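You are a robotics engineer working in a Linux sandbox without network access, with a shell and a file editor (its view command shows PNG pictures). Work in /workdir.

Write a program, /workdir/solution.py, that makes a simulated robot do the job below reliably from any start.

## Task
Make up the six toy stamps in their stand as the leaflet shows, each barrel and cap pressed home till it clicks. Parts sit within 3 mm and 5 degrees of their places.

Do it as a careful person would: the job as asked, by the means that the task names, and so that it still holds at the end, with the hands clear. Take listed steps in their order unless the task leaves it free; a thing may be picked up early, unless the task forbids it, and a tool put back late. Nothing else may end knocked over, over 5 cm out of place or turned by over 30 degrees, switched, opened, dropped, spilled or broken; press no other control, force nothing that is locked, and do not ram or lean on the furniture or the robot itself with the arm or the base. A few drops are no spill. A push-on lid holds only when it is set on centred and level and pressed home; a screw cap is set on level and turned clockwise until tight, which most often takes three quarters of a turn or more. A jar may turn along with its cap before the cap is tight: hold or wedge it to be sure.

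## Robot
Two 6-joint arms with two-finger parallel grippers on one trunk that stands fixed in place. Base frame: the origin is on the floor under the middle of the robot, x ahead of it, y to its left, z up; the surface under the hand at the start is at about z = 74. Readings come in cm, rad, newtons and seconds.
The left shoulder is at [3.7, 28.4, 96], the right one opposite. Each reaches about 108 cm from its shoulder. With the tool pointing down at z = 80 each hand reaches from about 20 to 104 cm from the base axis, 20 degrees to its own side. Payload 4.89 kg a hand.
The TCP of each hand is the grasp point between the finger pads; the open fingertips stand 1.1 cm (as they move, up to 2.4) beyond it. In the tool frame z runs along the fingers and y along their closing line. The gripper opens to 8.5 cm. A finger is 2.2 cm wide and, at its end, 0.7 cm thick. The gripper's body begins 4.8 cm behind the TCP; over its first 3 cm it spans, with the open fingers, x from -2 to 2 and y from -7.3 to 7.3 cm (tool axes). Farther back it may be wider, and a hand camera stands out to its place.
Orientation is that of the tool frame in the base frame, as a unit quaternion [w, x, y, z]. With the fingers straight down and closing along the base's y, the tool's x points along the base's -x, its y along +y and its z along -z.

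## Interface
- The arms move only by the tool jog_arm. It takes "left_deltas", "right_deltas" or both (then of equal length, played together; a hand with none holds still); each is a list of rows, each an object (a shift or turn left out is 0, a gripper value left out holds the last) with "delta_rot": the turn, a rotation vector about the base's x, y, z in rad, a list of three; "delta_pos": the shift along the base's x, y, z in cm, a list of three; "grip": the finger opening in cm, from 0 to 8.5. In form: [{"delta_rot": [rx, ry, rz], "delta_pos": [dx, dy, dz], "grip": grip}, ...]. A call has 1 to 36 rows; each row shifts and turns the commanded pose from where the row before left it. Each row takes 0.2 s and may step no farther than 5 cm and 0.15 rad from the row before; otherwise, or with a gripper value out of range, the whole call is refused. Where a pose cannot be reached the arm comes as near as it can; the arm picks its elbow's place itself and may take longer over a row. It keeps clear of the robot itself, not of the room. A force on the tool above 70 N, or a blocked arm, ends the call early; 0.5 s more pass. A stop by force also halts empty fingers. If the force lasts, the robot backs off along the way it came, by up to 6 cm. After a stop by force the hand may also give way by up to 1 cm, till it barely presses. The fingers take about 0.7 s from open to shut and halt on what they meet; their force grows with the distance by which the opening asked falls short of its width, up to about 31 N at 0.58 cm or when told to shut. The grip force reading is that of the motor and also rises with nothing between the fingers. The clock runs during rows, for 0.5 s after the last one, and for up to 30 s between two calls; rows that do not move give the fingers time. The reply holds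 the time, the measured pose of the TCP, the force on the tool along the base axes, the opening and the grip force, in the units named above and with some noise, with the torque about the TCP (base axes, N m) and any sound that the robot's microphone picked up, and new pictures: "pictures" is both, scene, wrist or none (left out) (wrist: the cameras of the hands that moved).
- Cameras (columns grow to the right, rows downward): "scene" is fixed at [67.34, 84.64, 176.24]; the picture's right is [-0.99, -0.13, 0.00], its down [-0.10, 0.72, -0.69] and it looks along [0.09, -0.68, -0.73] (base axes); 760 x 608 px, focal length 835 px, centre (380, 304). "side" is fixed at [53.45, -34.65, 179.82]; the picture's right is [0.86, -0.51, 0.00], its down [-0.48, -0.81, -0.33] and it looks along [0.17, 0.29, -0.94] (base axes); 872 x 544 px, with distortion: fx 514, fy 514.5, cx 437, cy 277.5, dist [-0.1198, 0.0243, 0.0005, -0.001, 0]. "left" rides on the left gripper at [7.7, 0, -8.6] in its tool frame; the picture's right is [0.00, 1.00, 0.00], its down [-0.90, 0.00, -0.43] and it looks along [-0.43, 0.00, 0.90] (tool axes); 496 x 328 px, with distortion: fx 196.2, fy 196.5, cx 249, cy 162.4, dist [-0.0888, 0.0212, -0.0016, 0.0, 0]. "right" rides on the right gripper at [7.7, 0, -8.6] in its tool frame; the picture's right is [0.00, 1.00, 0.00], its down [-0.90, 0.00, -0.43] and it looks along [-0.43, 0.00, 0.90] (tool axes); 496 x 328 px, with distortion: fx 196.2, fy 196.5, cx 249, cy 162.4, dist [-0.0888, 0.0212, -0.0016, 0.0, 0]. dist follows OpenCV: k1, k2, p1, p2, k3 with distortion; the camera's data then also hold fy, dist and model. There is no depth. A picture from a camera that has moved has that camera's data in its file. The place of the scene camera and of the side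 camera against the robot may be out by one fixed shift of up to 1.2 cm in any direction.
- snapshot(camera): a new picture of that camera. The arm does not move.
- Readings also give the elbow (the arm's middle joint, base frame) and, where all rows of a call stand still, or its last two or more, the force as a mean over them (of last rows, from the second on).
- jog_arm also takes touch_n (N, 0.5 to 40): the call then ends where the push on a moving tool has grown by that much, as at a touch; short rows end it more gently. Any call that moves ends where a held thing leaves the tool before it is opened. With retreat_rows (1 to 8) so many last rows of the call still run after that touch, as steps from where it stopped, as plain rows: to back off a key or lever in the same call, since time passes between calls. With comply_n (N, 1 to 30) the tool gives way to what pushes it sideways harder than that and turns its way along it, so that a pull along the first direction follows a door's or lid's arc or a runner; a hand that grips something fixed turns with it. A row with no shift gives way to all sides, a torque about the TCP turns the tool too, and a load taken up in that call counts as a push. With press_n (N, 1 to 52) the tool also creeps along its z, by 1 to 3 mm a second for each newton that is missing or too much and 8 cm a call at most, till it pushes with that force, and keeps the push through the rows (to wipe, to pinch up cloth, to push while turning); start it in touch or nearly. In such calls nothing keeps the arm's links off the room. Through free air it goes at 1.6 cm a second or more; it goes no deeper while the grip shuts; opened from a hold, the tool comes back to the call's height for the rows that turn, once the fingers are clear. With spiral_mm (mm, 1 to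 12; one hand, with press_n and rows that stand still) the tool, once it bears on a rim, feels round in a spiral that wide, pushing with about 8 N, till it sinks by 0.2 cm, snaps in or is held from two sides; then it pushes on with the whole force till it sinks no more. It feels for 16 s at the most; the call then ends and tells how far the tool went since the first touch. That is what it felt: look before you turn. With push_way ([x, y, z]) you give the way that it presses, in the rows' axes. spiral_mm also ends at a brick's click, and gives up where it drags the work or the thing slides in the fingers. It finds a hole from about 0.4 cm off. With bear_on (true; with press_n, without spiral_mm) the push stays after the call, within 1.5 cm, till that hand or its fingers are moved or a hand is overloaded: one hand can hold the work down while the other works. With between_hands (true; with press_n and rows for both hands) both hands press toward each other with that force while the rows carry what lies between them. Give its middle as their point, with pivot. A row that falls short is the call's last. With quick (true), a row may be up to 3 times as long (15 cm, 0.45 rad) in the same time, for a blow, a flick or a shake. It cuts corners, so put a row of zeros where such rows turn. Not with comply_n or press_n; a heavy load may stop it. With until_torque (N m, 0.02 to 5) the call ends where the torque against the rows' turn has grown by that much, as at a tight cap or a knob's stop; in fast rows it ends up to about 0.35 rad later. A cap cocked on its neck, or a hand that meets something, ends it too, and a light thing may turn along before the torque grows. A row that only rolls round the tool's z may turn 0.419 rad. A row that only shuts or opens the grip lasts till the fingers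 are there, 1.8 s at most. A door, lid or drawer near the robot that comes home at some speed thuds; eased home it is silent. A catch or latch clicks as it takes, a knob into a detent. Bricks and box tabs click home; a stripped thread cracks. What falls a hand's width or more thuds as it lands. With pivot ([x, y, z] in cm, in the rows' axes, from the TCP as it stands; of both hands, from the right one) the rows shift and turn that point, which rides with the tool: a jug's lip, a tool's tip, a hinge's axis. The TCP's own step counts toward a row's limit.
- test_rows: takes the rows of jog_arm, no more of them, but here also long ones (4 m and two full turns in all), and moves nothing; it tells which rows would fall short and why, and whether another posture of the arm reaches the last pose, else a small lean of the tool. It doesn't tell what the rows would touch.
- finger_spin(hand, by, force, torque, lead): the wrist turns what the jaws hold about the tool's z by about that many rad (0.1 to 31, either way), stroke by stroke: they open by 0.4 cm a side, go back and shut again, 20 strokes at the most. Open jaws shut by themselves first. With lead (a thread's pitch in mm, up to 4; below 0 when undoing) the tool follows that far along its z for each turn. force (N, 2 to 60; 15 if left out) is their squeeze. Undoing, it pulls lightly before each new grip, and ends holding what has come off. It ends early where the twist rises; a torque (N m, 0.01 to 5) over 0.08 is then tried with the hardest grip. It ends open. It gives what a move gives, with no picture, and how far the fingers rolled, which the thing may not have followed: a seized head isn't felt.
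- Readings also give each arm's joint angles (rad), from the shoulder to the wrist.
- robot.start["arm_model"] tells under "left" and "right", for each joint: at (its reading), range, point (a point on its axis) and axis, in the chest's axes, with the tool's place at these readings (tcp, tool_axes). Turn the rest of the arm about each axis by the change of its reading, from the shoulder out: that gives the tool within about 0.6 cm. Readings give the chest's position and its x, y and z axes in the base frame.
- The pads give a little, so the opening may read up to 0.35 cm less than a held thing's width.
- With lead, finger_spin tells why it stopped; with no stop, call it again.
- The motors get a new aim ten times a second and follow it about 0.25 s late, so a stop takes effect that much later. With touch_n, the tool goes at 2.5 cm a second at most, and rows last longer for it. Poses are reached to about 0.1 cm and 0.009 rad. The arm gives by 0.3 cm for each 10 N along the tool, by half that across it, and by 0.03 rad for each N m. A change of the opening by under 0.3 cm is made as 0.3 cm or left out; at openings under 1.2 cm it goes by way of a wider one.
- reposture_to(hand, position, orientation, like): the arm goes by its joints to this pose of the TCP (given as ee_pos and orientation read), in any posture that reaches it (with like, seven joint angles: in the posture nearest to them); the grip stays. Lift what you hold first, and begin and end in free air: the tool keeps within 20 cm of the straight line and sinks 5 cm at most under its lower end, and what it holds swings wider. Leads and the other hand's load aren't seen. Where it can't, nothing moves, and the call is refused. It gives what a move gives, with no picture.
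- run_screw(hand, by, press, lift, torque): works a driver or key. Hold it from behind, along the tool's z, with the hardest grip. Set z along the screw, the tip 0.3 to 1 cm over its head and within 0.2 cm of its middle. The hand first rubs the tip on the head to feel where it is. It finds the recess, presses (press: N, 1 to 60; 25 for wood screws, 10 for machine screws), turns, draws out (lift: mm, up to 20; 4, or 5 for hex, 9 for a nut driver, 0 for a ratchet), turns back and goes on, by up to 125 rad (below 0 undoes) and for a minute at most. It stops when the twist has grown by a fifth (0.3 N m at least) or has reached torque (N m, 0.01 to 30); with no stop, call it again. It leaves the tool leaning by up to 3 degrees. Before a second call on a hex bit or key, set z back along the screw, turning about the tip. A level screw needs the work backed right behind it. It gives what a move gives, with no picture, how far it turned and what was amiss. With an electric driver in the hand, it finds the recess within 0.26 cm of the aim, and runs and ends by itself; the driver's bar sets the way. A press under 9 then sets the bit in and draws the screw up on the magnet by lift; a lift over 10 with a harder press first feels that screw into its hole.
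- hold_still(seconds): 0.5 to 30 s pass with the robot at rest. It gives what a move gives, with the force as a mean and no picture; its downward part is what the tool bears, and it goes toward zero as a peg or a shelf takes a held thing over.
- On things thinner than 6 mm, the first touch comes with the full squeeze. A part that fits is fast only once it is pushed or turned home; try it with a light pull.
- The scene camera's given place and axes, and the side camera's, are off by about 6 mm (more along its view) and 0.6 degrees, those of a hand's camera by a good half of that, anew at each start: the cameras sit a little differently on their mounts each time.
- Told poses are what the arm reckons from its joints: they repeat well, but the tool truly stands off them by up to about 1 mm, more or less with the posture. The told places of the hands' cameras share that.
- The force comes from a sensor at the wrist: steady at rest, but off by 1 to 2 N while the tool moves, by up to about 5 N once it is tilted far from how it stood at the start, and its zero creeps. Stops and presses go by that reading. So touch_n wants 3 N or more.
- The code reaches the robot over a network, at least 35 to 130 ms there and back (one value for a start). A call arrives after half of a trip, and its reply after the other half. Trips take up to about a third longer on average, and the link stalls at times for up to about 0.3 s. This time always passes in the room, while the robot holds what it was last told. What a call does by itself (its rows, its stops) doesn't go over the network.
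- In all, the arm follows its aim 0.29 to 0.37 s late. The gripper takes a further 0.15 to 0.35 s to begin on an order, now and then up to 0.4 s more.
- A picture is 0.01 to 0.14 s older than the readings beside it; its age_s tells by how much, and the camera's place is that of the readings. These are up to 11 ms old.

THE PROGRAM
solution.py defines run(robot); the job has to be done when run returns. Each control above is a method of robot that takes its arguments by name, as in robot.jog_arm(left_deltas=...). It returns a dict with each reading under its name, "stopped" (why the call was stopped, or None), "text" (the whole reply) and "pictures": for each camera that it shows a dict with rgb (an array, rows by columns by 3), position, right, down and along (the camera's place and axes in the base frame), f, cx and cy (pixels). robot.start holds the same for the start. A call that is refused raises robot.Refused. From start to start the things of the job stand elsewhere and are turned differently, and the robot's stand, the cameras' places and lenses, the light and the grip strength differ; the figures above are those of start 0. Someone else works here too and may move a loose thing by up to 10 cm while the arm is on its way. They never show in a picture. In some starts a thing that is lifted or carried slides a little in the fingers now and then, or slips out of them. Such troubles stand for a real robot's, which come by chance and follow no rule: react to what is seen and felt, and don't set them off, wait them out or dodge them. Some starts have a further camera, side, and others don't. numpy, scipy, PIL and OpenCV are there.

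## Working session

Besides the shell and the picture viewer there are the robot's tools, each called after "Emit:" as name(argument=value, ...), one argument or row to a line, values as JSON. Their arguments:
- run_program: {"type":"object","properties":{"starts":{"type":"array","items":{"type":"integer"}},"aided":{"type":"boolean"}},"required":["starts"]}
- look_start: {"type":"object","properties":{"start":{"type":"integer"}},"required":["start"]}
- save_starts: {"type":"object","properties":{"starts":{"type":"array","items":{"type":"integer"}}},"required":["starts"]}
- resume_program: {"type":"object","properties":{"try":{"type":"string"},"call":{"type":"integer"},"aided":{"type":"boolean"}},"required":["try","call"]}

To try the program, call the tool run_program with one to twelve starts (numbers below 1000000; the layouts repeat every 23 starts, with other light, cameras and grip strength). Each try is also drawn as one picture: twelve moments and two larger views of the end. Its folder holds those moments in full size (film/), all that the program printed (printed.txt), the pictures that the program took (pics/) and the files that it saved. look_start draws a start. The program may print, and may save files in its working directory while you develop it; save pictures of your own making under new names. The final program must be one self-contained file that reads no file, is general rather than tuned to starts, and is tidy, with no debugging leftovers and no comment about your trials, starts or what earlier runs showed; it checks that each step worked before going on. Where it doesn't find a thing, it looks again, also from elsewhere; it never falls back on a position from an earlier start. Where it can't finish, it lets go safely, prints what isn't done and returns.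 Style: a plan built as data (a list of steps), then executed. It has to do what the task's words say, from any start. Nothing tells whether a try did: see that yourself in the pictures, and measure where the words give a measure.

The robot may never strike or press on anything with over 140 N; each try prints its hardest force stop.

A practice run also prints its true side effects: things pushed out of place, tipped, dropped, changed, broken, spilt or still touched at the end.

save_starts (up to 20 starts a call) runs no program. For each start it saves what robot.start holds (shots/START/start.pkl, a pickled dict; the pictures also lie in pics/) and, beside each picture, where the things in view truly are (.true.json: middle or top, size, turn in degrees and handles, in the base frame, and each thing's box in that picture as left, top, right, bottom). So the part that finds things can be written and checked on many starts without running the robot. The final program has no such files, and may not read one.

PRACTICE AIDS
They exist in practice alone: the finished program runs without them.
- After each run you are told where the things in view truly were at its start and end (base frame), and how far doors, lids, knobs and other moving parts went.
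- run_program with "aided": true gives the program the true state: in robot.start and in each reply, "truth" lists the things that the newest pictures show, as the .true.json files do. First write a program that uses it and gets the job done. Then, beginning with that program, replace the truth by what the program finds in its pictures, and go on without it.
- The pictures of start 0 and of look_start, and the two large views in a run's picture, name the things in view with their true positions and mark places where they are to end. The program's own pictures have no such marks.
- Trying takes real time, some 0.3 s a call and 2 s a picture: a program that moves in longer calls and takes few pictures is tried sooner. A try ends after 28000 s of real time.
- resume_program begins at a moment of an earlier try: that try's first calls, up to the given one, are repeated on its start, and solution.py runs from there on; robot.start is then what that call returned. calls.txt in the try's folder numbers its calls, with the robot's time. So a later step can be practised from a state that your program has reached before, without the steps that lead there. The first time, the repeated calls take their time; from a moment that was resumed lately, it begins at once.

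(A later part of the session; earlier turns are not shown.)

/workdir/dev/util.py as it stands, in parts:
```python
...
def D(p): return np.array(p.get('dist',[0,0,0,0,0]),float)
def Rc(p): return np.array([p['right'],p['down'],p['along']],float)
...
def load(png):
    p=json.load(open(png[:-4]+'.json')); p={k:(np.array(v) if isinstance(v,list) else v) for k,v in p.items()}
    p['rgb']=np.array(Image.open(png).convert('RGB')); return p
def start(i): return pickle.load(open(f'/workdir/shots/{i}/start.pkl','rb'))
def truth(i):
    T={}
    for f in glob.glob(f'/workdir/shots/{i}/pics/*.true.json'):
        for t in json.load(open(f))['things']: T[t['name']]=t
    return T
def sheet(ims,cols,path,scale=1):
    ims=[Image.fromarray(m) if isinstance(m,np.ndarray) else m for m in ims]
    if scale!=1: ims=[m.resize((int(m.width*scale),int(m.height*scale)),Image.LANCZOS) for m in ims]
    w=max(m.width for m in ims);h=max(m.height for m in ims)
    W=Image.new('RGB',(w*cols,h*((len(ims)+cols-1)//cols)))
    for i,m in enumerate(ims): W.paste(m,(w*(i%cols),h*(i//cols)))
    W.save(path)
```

Emit:
run_program(
  starts=[0],
)

```text
start 0: the program ran to its end; ended at 97 s after 72 calls; force stops 0; side effects: none; picture: runs/004_start0/film.png
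truly, at the start (base frame, cm): red dust cup middle [80.5, 17.5, 75.5], turned -146.0 degrees; orange dust cup middle [95.2, 26.4, 75.5], turned 127.0 degrees; yellow dust cup middle [86.5, -20.2, 75.5], turned 95.0 degrees; green dust cup middle [86.9, 18.7, 75.5], turned -96.0 degrees; blue dust cup middle [77.2, 26.2, 75.5], turned -40.0 degrees; purple dust cup middle [93.5, 15.5, 75.5], turned -123.0 degrees; red stamp barrel middle [82.5, -33.9, 76.2], turned 109.0 degrees; red picture cap middle [83.4, 11.5, 75.3], turned 122.0 degrees; orange stamp barrel middle [96.5, -21.9, 76.2], turned 24.0 degrees; orange picture cap middle [72.9, -3.7, 75.3], turned -116.0 degrees; yellow stamp barrel middle [77.7, -24.9, 76.2], turned -87.0 degrees; yellow picture cap middle [73.5, 3.5, 75.3], turned 110.0 degrees; green stamp barrel middle [70.5, -25.5, 76.2], turned -141.0 degrees; green picture cap middle [98.6, -4.8, 75.3], turned -180.0 degrees; blue stamp barrel middle [76.9, 9.0, 76.2], turned -147.0 degrees; blue picture cap middle [68.3, -12.1, 75.3], turned 44.0 degrees
truly, at the end (base frame, cm): red dust cup middle [80.5, 17.5, 75.5], turned -146.0 degrees; orange dust cup middle [95.2, 26.4, 75.5], turned 127.0 degrees; yellow dust cup middle [86.5, -20.2, 75.5], turned 95.0 degrees; green dust cup middle [86.9, 18.7, 75.5], turned -96.0 degrees; blue dust cup middle [77.2, 26.2, 75.5], turned -40.0 degrees; purple dust cup middle [93.5, 15.5, 75.5], turned -123.0 degrees; red stamp barrel middle [82.8, -33.8, 76.2], turned 39.0 degrees; red picture cap middle [83.4, 11.5, 75.3], turned 122.0 degrees; orange stamp barrel middle [96.7, -22.2, 76.2], turned -46.0 degrees; orange picture cap middle [72.9, -3.7, 75.3], turned -116.0 degrees; yellow stamp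 barrel middle [77.9, -24.9, 76.2], turned -29.0 degrees; yellow picture cap middle [73.5, 3.5, 75.3], turned 110.0 degrees; green stamp barrel middle [70.6, -25.7, 76.2], turned -84.0 degrees; green picture cap middle [98.6, -4.8, 75.3], turned -180.0 degrees; blue stamp barrel middle [77.0, 8.8, 76.2], turned -89.0 degrees; blue picture cap middle [68.3, -12.1, 75.3], turned 44.0 degrees
[-0.   0.1 -0. ];right [0. 0. 0.];right [-0. -0. -0.];right [-0.1  0.  -0. ];right [-0.3  0.3  0.4];right [0.1 0.  0.1];right [-0.  0. -0.];right [ 0.  -0.1  0.1];right [ 0. -0.  0.];right [0.  0.1 0. ];right [ 0.   0.  -0.1];right [-0.   0.  -0.1];right [-0.   0.   0.1];right [0.  0.1 0. ];right [-0.  0.  0.];right [0.  0.  0.1];right [-0.   0.  -0.1];mat [74.09, -18.53, 77.07] stopped in row 13 (right hand): the force on the tool changed by as much as was asked; the commanded pose now lies on the row's line, as far along as the tool got [0.1, -0.3, 1.2]
stand [84.8, -8.76, 79.76] stopped in row 17 (right hand): the force on the tool changed by as much as was asked; the commanded pose now lies on the row's line, as far along as the tool got [0.5, 0.0, 0.8]
hole [81.68, -11.77, 79.17] stopped in row 16 (right hand): the force on the tool changed by as much as was asked; the commanded pose now lies on the row's line, as far along as the tool got [-0.1, 0.0, 0.7]
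clock: 76.8
left_ee_pos: [59.98, 40.01, 99.96]
left_orientation: [0.0, 0.0, 1.0, 0.0]
left_ft_force: [0.4, 0.4, 0.9]
left_torque: [-0.07, 0.03, 0.0]
left_gripper_width: 8.52
left_grip_force: 0.0
left_joint angles: [-0.213, 0.134, 0.0, 1.799, 1.934, 1.571, -0.215]
left_elbow: [11.69, 42.49, 138.11]
right_ee_pos: [81.68, -11.77, 79.17]
right_orientation: [0.002, 0.0, 1.0, 0.004]
right_ft_force: [-0.1, 0.0, 0.7]
right_torque: [0.12, -0.01, 0.02]
right_gripper_width: 0.0
right_grip_force: 25.3
right_joint angles: [0.213, 0.963, 0.0, 1.054, 2.021, 1.566, 0.213]
right_elbow: [40.02, -33.91, 120.3]
right joints allow a turn about the tool's z of: [2.793, -3.142]
chest position: [-0.0, 0.0, 96.01]
chest axes: [[1.0, 0.0, 0.0], [0.0, 1.0, 0.0], [0.0, 0.0, 1.0]]
stopped in row 16 (right hand): the force on the tool changed by as much as was asked; the commanded pose now lies on the row's line, as far along as the tool got
go left [ 62   6 100] err [-0.02 -0.06 -0.06] [0.23 0.11 0.  ] None t 86.6 F [0.3, 0.2, 0.5] w 4.32 [0.37, 0.426, 0.0, 1.417, 1.841, 1.574, 0.372]
go left [ 62   6 100] err [-0.02 -0.02  0.07] [ 0.24 -0.08 -0.16] None t 89.8 F [-0.4, 0.6, 0.3] w 4.32 [0.37, 0.422, 0.0, 1.419, 1.841, 1.574, 1.939]
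go left [ 62   6 100] err [ 0.   -0.02  0.11] [ 0.24 -0.08  0.16] None t 95.2 F [-0.2, 0.1, 1.4] w 4.32 [0.37, 0.424, 0.0, 1.417, 1.841, 1.574, -1.199]
go left [ 62   6 100] err [ 0.   -0.01 -0.07] [0.16 0.   0.16] None t 96.9 F [0.1, 0.0, 0.8] w 8.52 [0.37, 0.424, 0.0, 1.419, 1.843, 1.574, -1.199]
```

```bash
cd /workdir; head -c 400 runs/004_start0/printed.txt; python3 -c "
import sys; sys.path.insert(0,'dev')
from util import *
fs=sorted(glob.glob('runs/004_start0/pics/*right.png'))[1:]
print(fs)
sheet([Image.open(f) for f in fs[:11]],4,'v/a.png')
sheet([Image.open(f).crop((249-60,162-60,249+60,162+60)) for f in fs[11:23]],4,'v/b.png',4)
sheet([Image.open(f) for f in fs[23:]],2,'v/c.png',2)
"
```

```text
right [ 0.   0.1 -0. ];right [ 0. -0. -0.];right [-0.1 -0.1  0. ];right [ 0.1  0.  -0. ];right [-0.   0.1  0. ];right [-0. -0.  0.];right [-0.   0.1 -0. ];right [0. 0. 0.];right [-0. -0. -0.];right [-0.1  0.  -0. ];right [-0.3  0.3  0.4];right [0.1 0.  0.1];right [-0.  0. -0.];right [ 0.  -0.1  0.1];right [ 0. -0.  0.];right [0.  0.1 0. ];right [ 0.   0.  -0.1];right [-0.   0.  -0.1];right [-0.   ['runs/004_start0/pics/003_right.png', 'runs/004_start0/pics/006_right.png', 'runs/004_start0/pics/008_right.png', 'runs/004_start0/pics/010_right.png', 'runs/004_start0/pics/013_right.png', 'runs/004_start0/pics/015_right.png', 'runs/004_start0/pics/018_right.png', 'runs/004_start0/pics/020_right.png', 'runs/004_start0/pics/022_right.png', 'runs/004_start0/pics/025_right.png', 'runs/004_start0/pics/027_right.png', 'runs/004_start0/pics/031_right.png', 'runs/004_start0/pics/033_right.png', 'runs/004_start0/pics/035_right.png', 'runs/004_start0/pics/038_right.png', 'runs/004_start0/pics/040_right.png', 'runs/004_start0/pics/042_right.png', 'runs/004_start0/pics/046_right.png',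 'runs/004_start0/pics/048_right.png', 'runs/004_start0/pics/050_right.png', 'runs/004_start0/pics/054_right.png', 'runs/004_start0/pics/056_right.png', 'runs/004_start0/pics/058_right.png', 'runs/004_start0/pics/079_right.png', 'runs/004_start0/pics/082_right.png', 'runs/004_start0/pics/085_right.png', 'runs/004_start0/pics/087_right.png']
```

View /workdir/v/a.png

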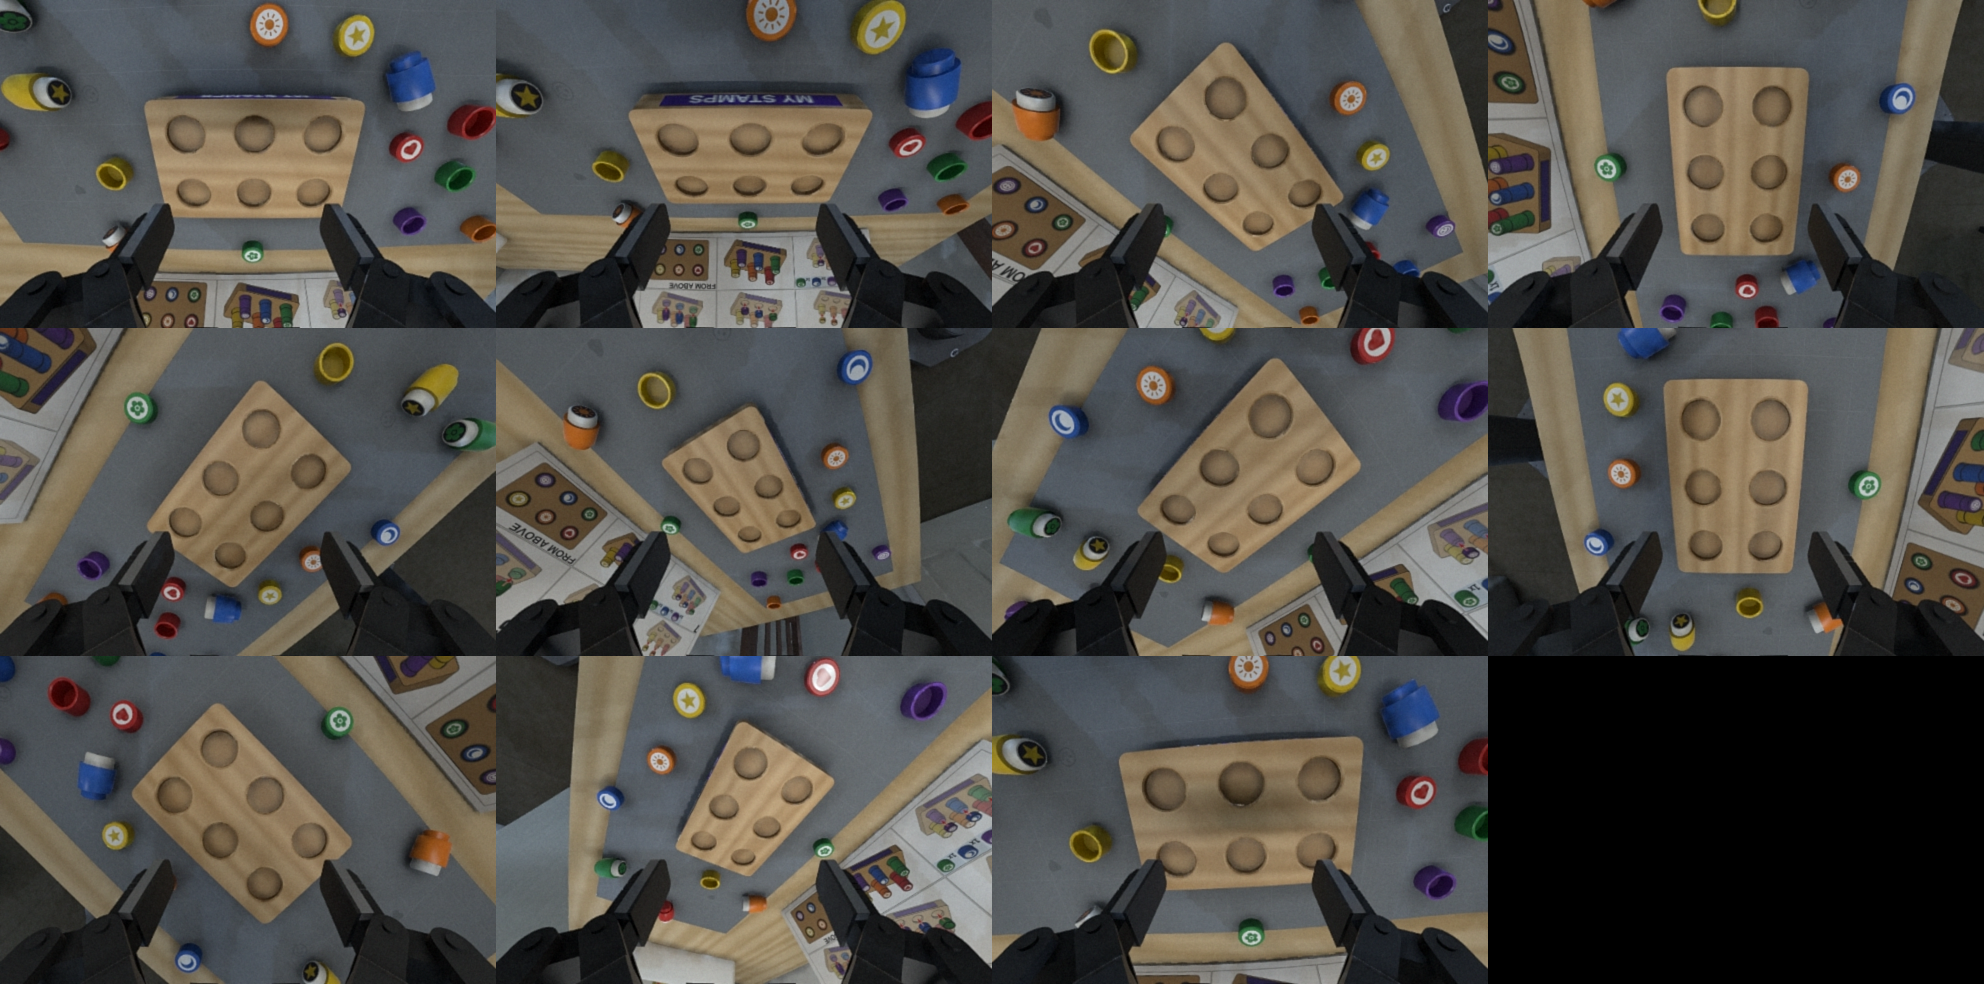

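View /workdir/v/b.png

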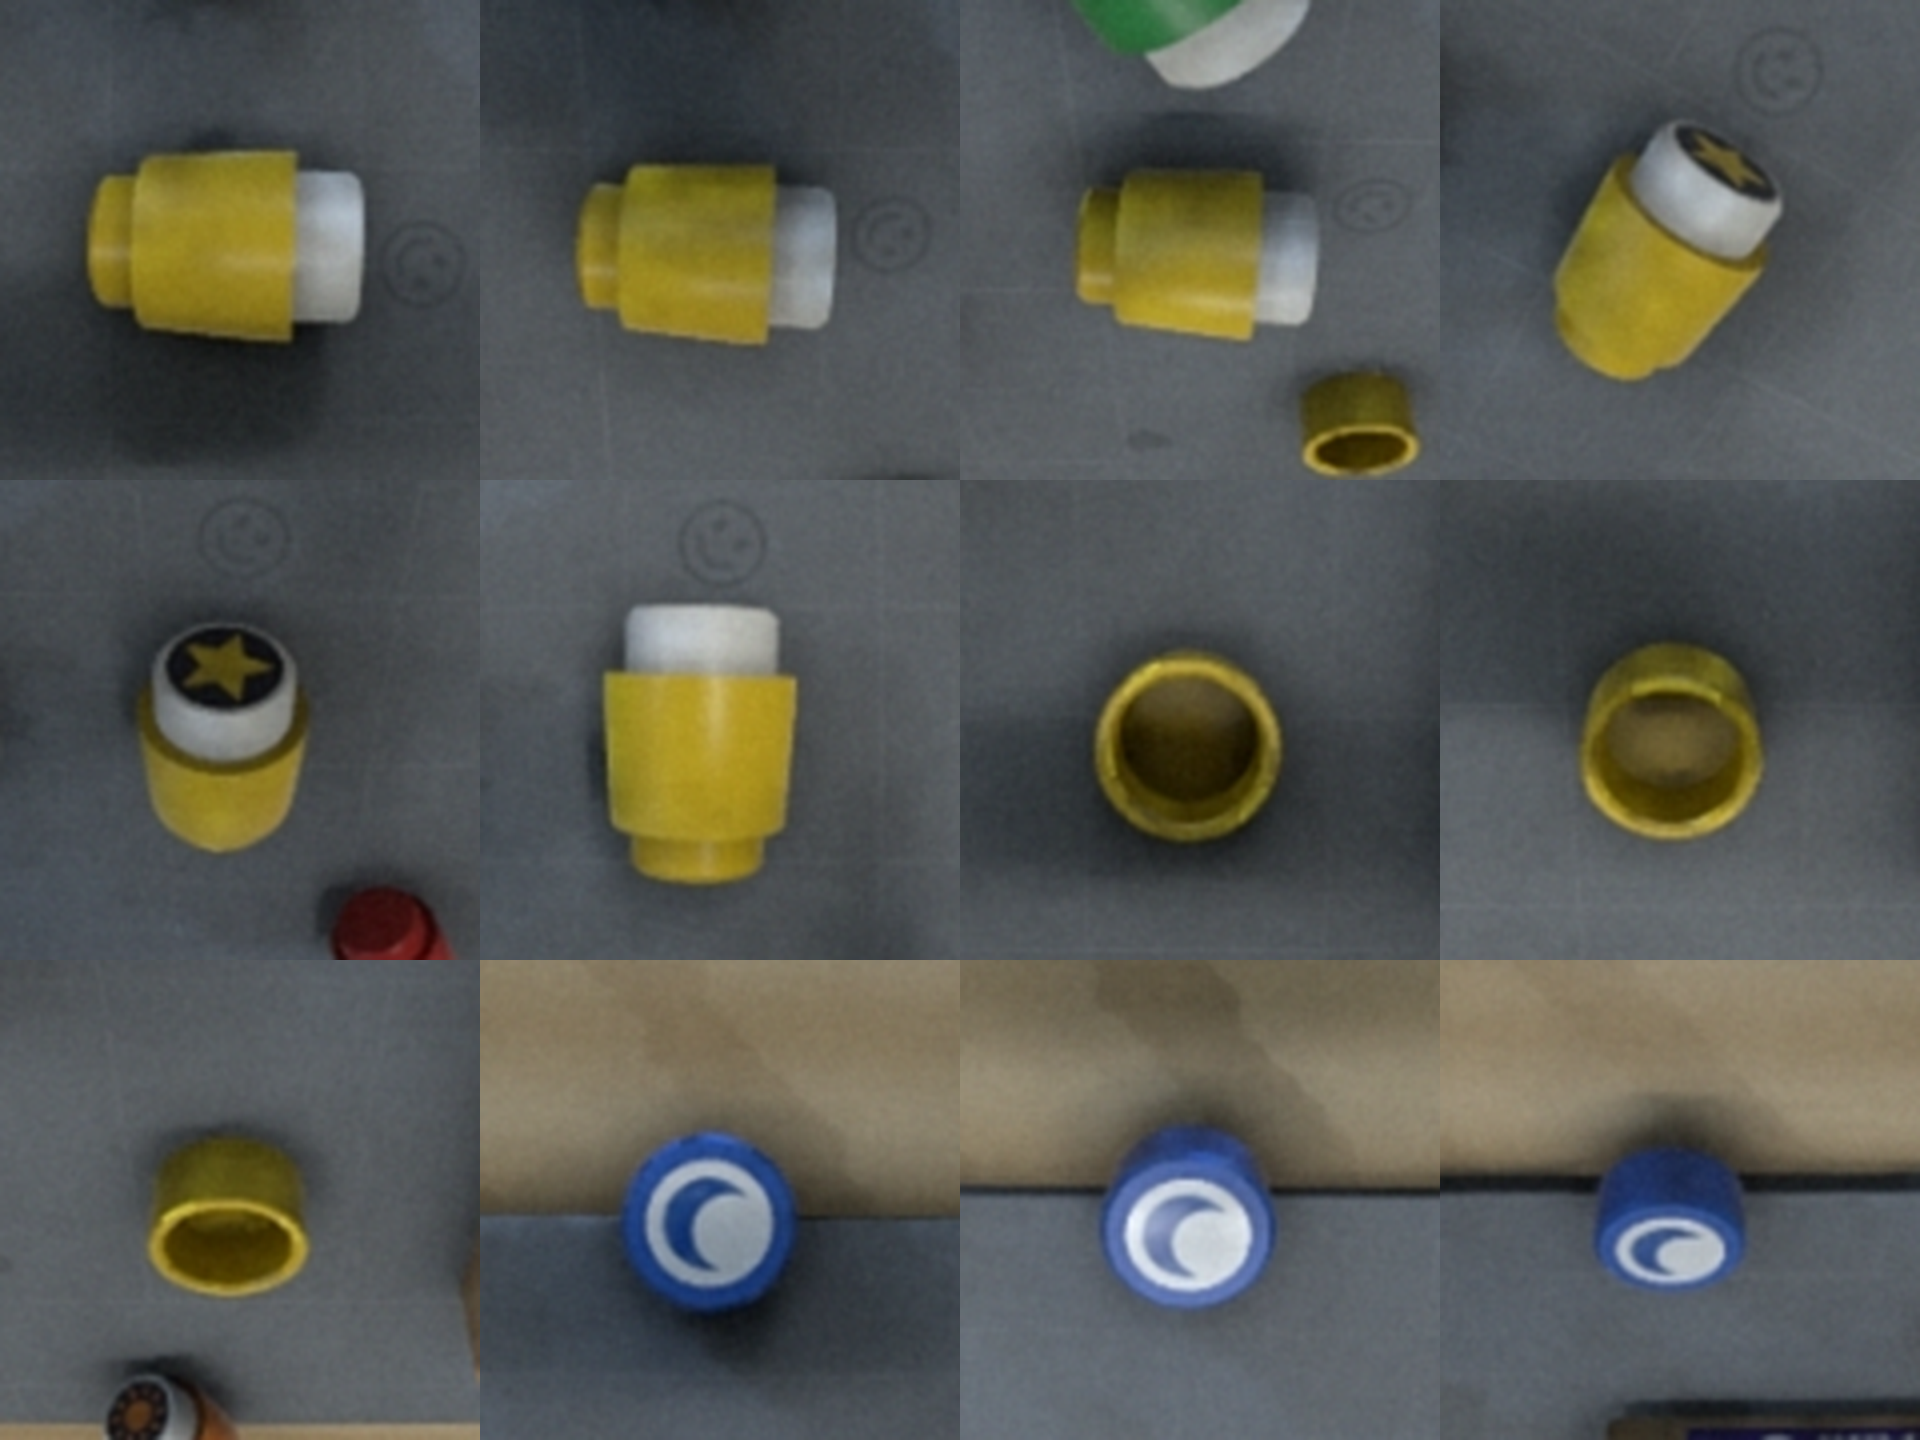

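View /workdir/v/c.png

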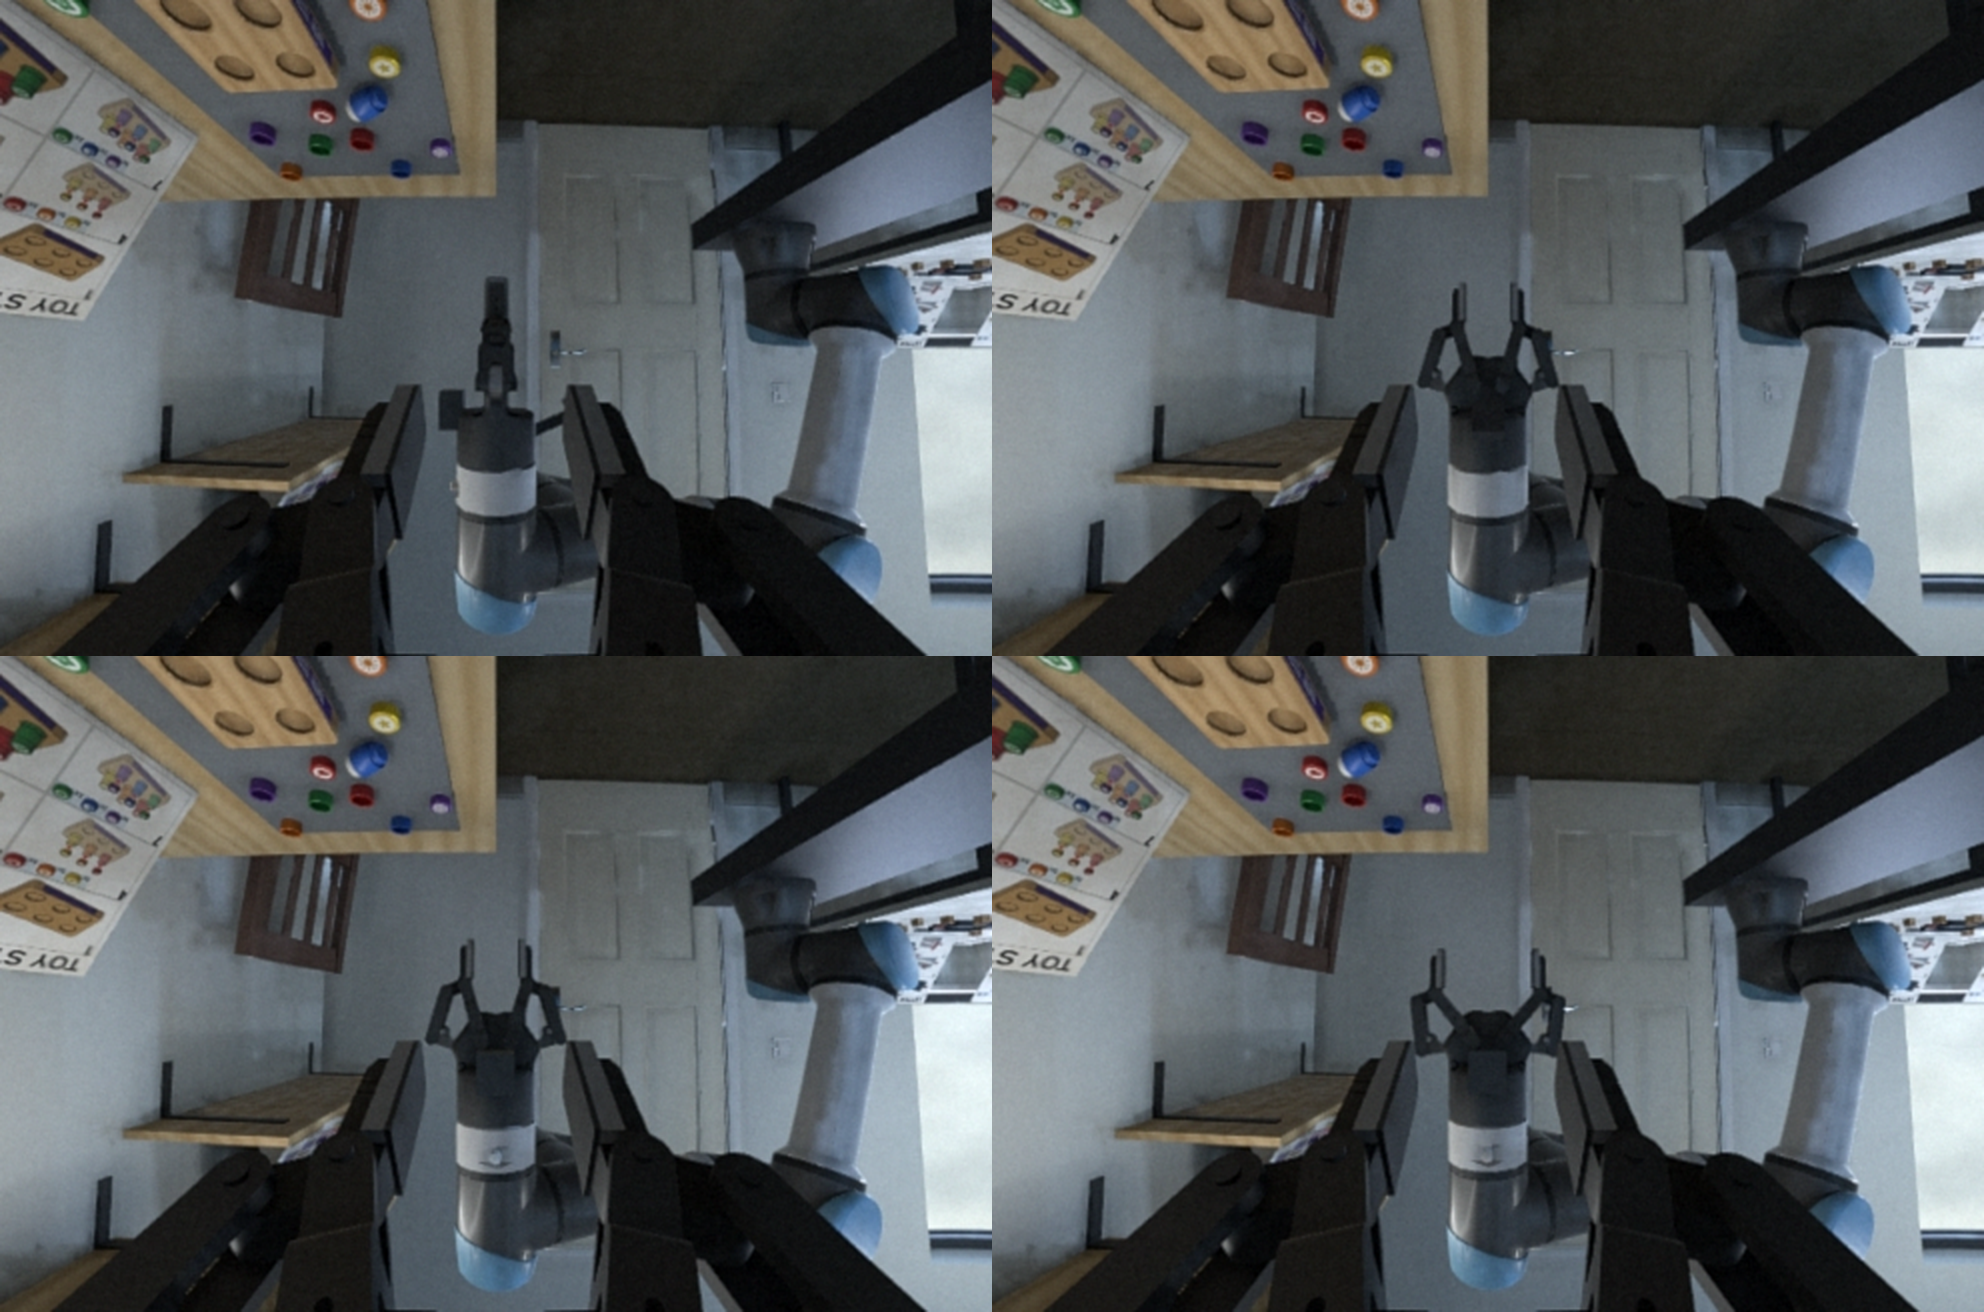

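```bash
cd /workdir; cat >> dev/util.py <<'E'
def plane(p,o,ex,ey,w,h,s):
    u,v=np.meshgrid(np.arange(w)/s,np.arange(h)/s)
    X=np.array(o)+u[...,None]*np.array(ex)+v[...,None]*np.array(ey)
    c=(X-p['position'])@Rc(p).T; z=np.maximum(c[...,2],1e-3); x=c[...,0]/z;y=c[...,1]/z;r=x*x+y*y;d=D(p)
    k=1+d[0]*r+d[1]*r*r
    U=(x*k+2*d[2]*x*y+d[3]*(r+2*x*x))*p['f']+p['cx'];V=(y*k+2*d[3]*x*y+d[2]*(r+2*y*y))*p.get('fy',p['f'])+p['cy']
    return cv2.remap(p['rgb'],U.astype('f4'),V.astype('f4'),cv2.INTER_CUBIC)
E
python3 -c "
import sys; sys.path.insert(0,'dev')
from util import *
ims=[]
for i in range(23):
    s=start(i); im=plane(s['pictures']['side'],[125,50,74.3],[0,-1,0],[-1,0,0],480,260,3.6).copy()
    for x in range(60,125,10): im[int((125-x)*3.6),::6]=(255,0,0)
    for y in range(-80,50,10): im[::6,int((50-y)*3.6)]=(255,0,0)
    cv2.putText(im,str(i),(5,20),0,.7,(255,255,0),2); ims.append(im)
sheet(ims,4,'v/a.png')
ims=[]
for i,h in [(12,'left'),(15,'left'),(13,'right'),(3,'left')]:
    s=start(i);p=np.array(s[h+'_ee_pos']); im=plane(s['pictures']['scene'],p+[14,0,20],[-1,0,0],[0,0,-1],560,480,20).copy()
    im=(255*(im/255.)**.6).astype('u1')
    im[::40,::5]=(255,0,0);im[::5,::40]=(255,0,0); cv2.circle(im,(280,400),4,(0,255,0),-1);cv2.circle(im,(280+154,400-172),4,(0,255,0),-1); ims.append(im)
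p=load('runs/004_start0/pics/079_right.png'); q=load('runs/004_start0/pics/085_right.png')
for p in (p,q):
    im=plane(p,np.array([62,6,100])+[14,0,20],[-1,0,0],[0,0,-1],560,480,20).copy(); im=(255*(im/255.)**.6).astype('u1');im[::40,::5]=(255,0,0);im[::5,::40]=(255,0,0);cv2.circle(im,(280,400),4,(0,255,0),-1); ims.append(im)
sheet(ims,3,'v/b.png')
"
```

```text
(no output)
```

View /workdir/v/a.png

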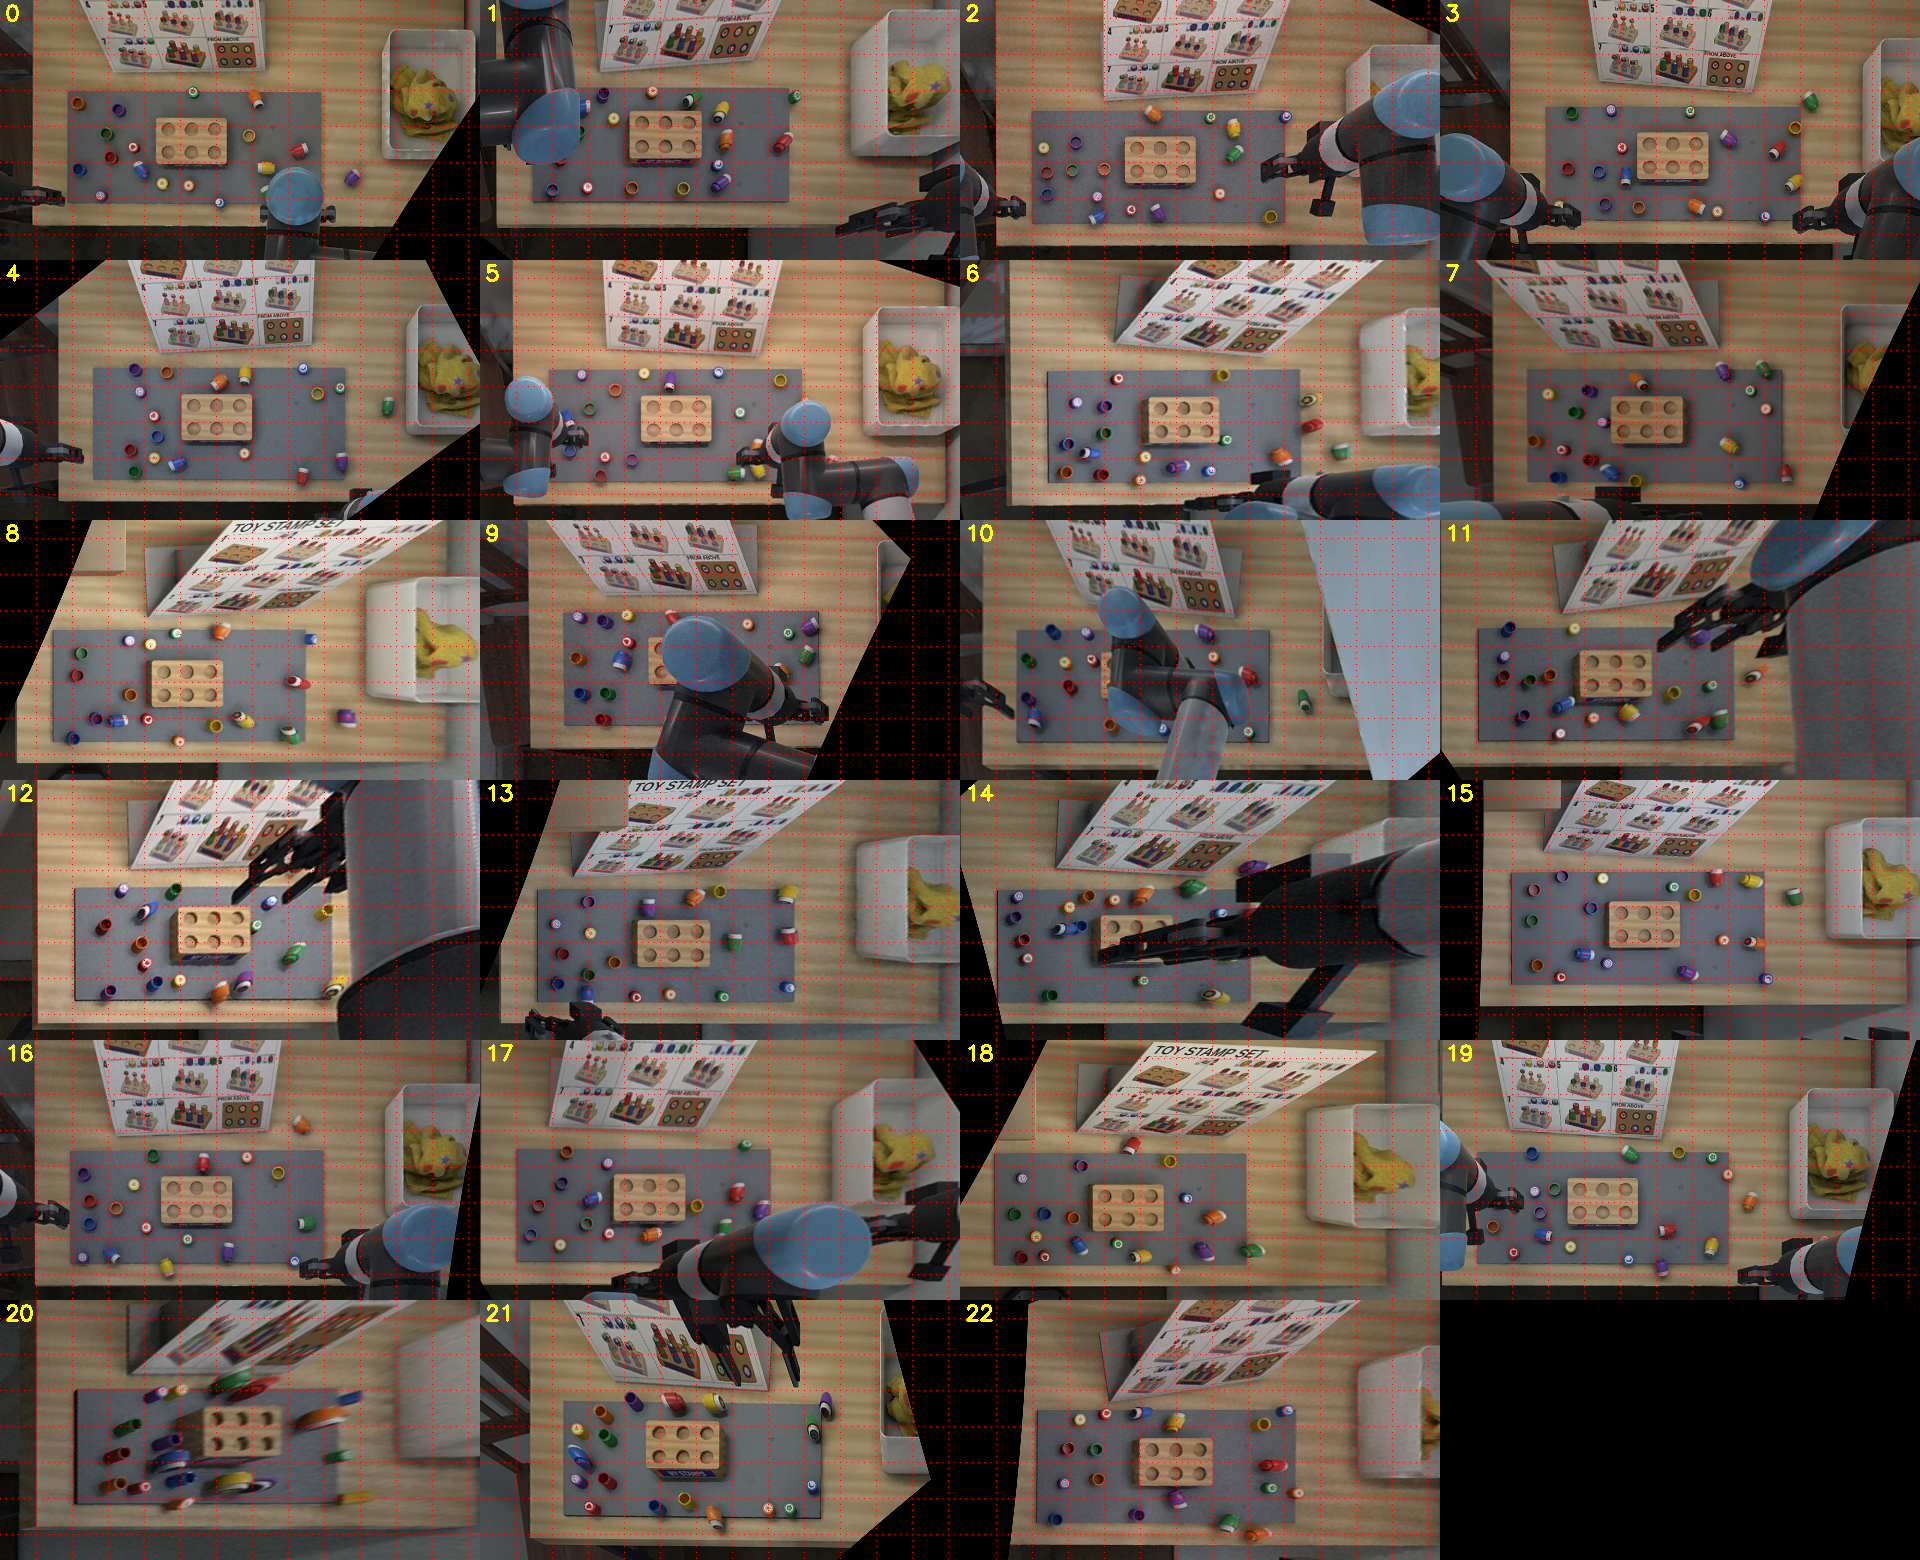

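View /workdir/v/b.png

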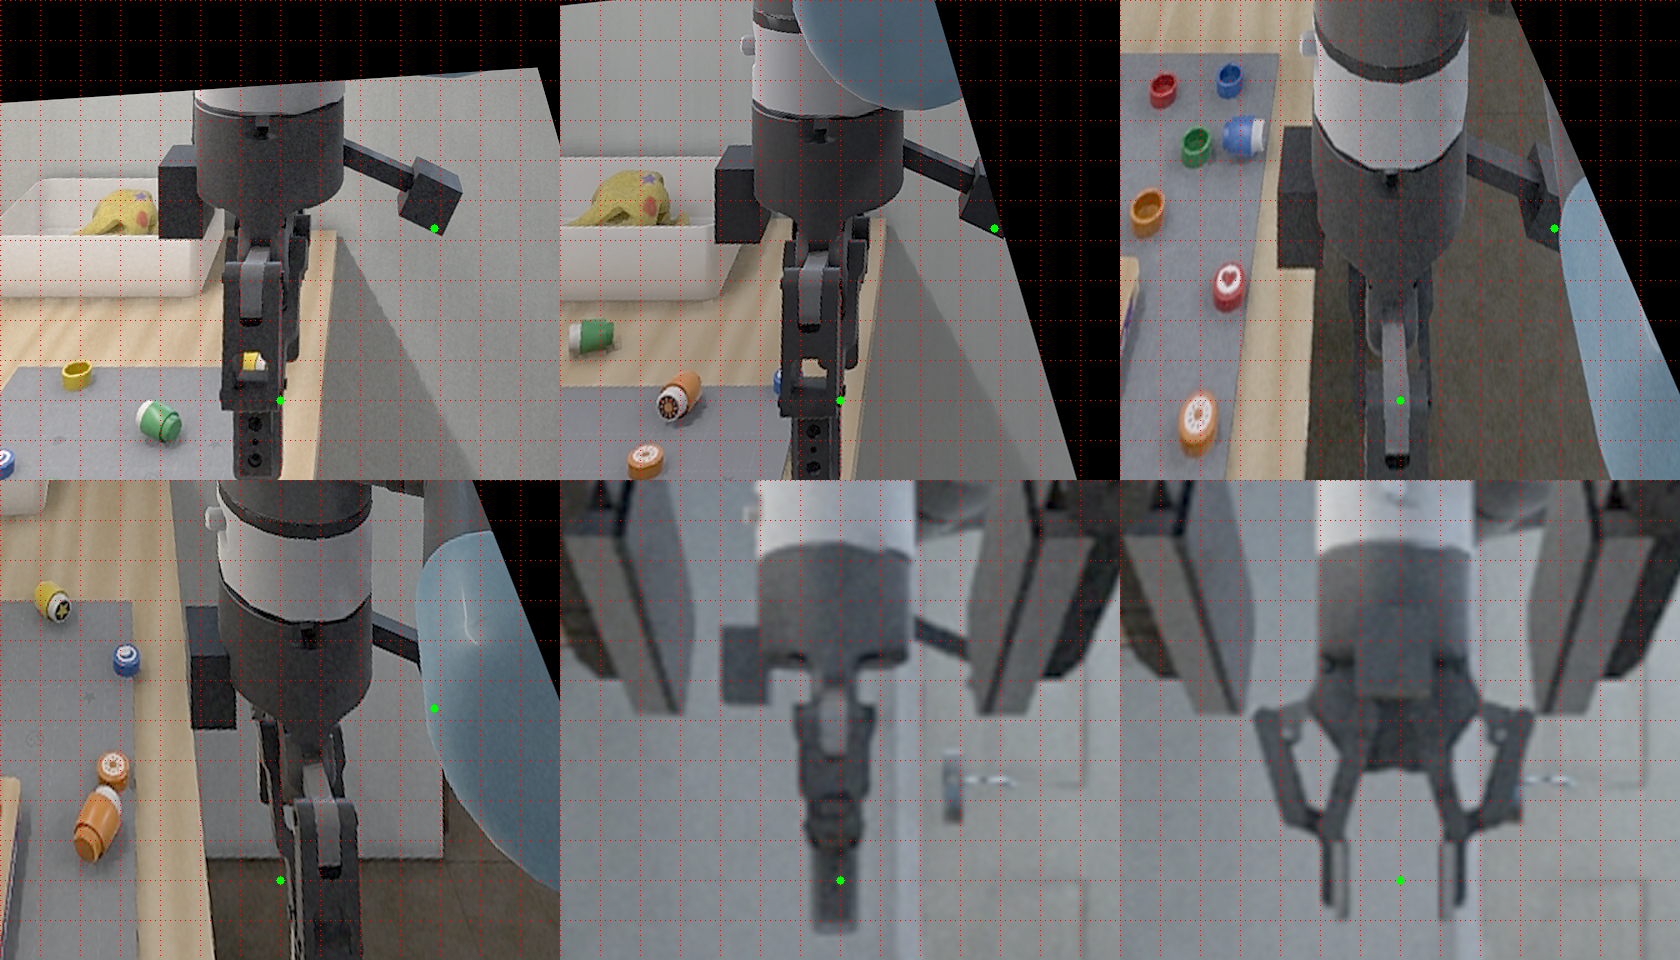

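```bash
cd /workdir; python3 -c "
import sys; sys.path.insert(0,'dev')
from util import *
ims=[]
for i in range(23):
    s=start(i); T=truth(i); c=np.array([t['centre'] for t in T.values()]); y0=c[:,1].max()-32; x0=np.median(np.sort(c[:,0])[[1,-2]])+22
    best=None
    for n in ('scene','side'):
        p=s['pictures'][n]
        im=plane(p,[x0+6.5,y0+15,74+11.3],[0,-1,0],[-.5,0,-.866],320,136,8).copy()
        cv2.putText(im,str(i),(5,20),0,.7,(255,255,0),2); ims.append(im)
sheet(ims,6,'v/a.png')
sheet([start(i)['pictures'][h]['rgb'][60:300] for i,h in zip(range(1,23),['left','right']*12)],4,'v/b.png')
"
```

```text
(no output)
```

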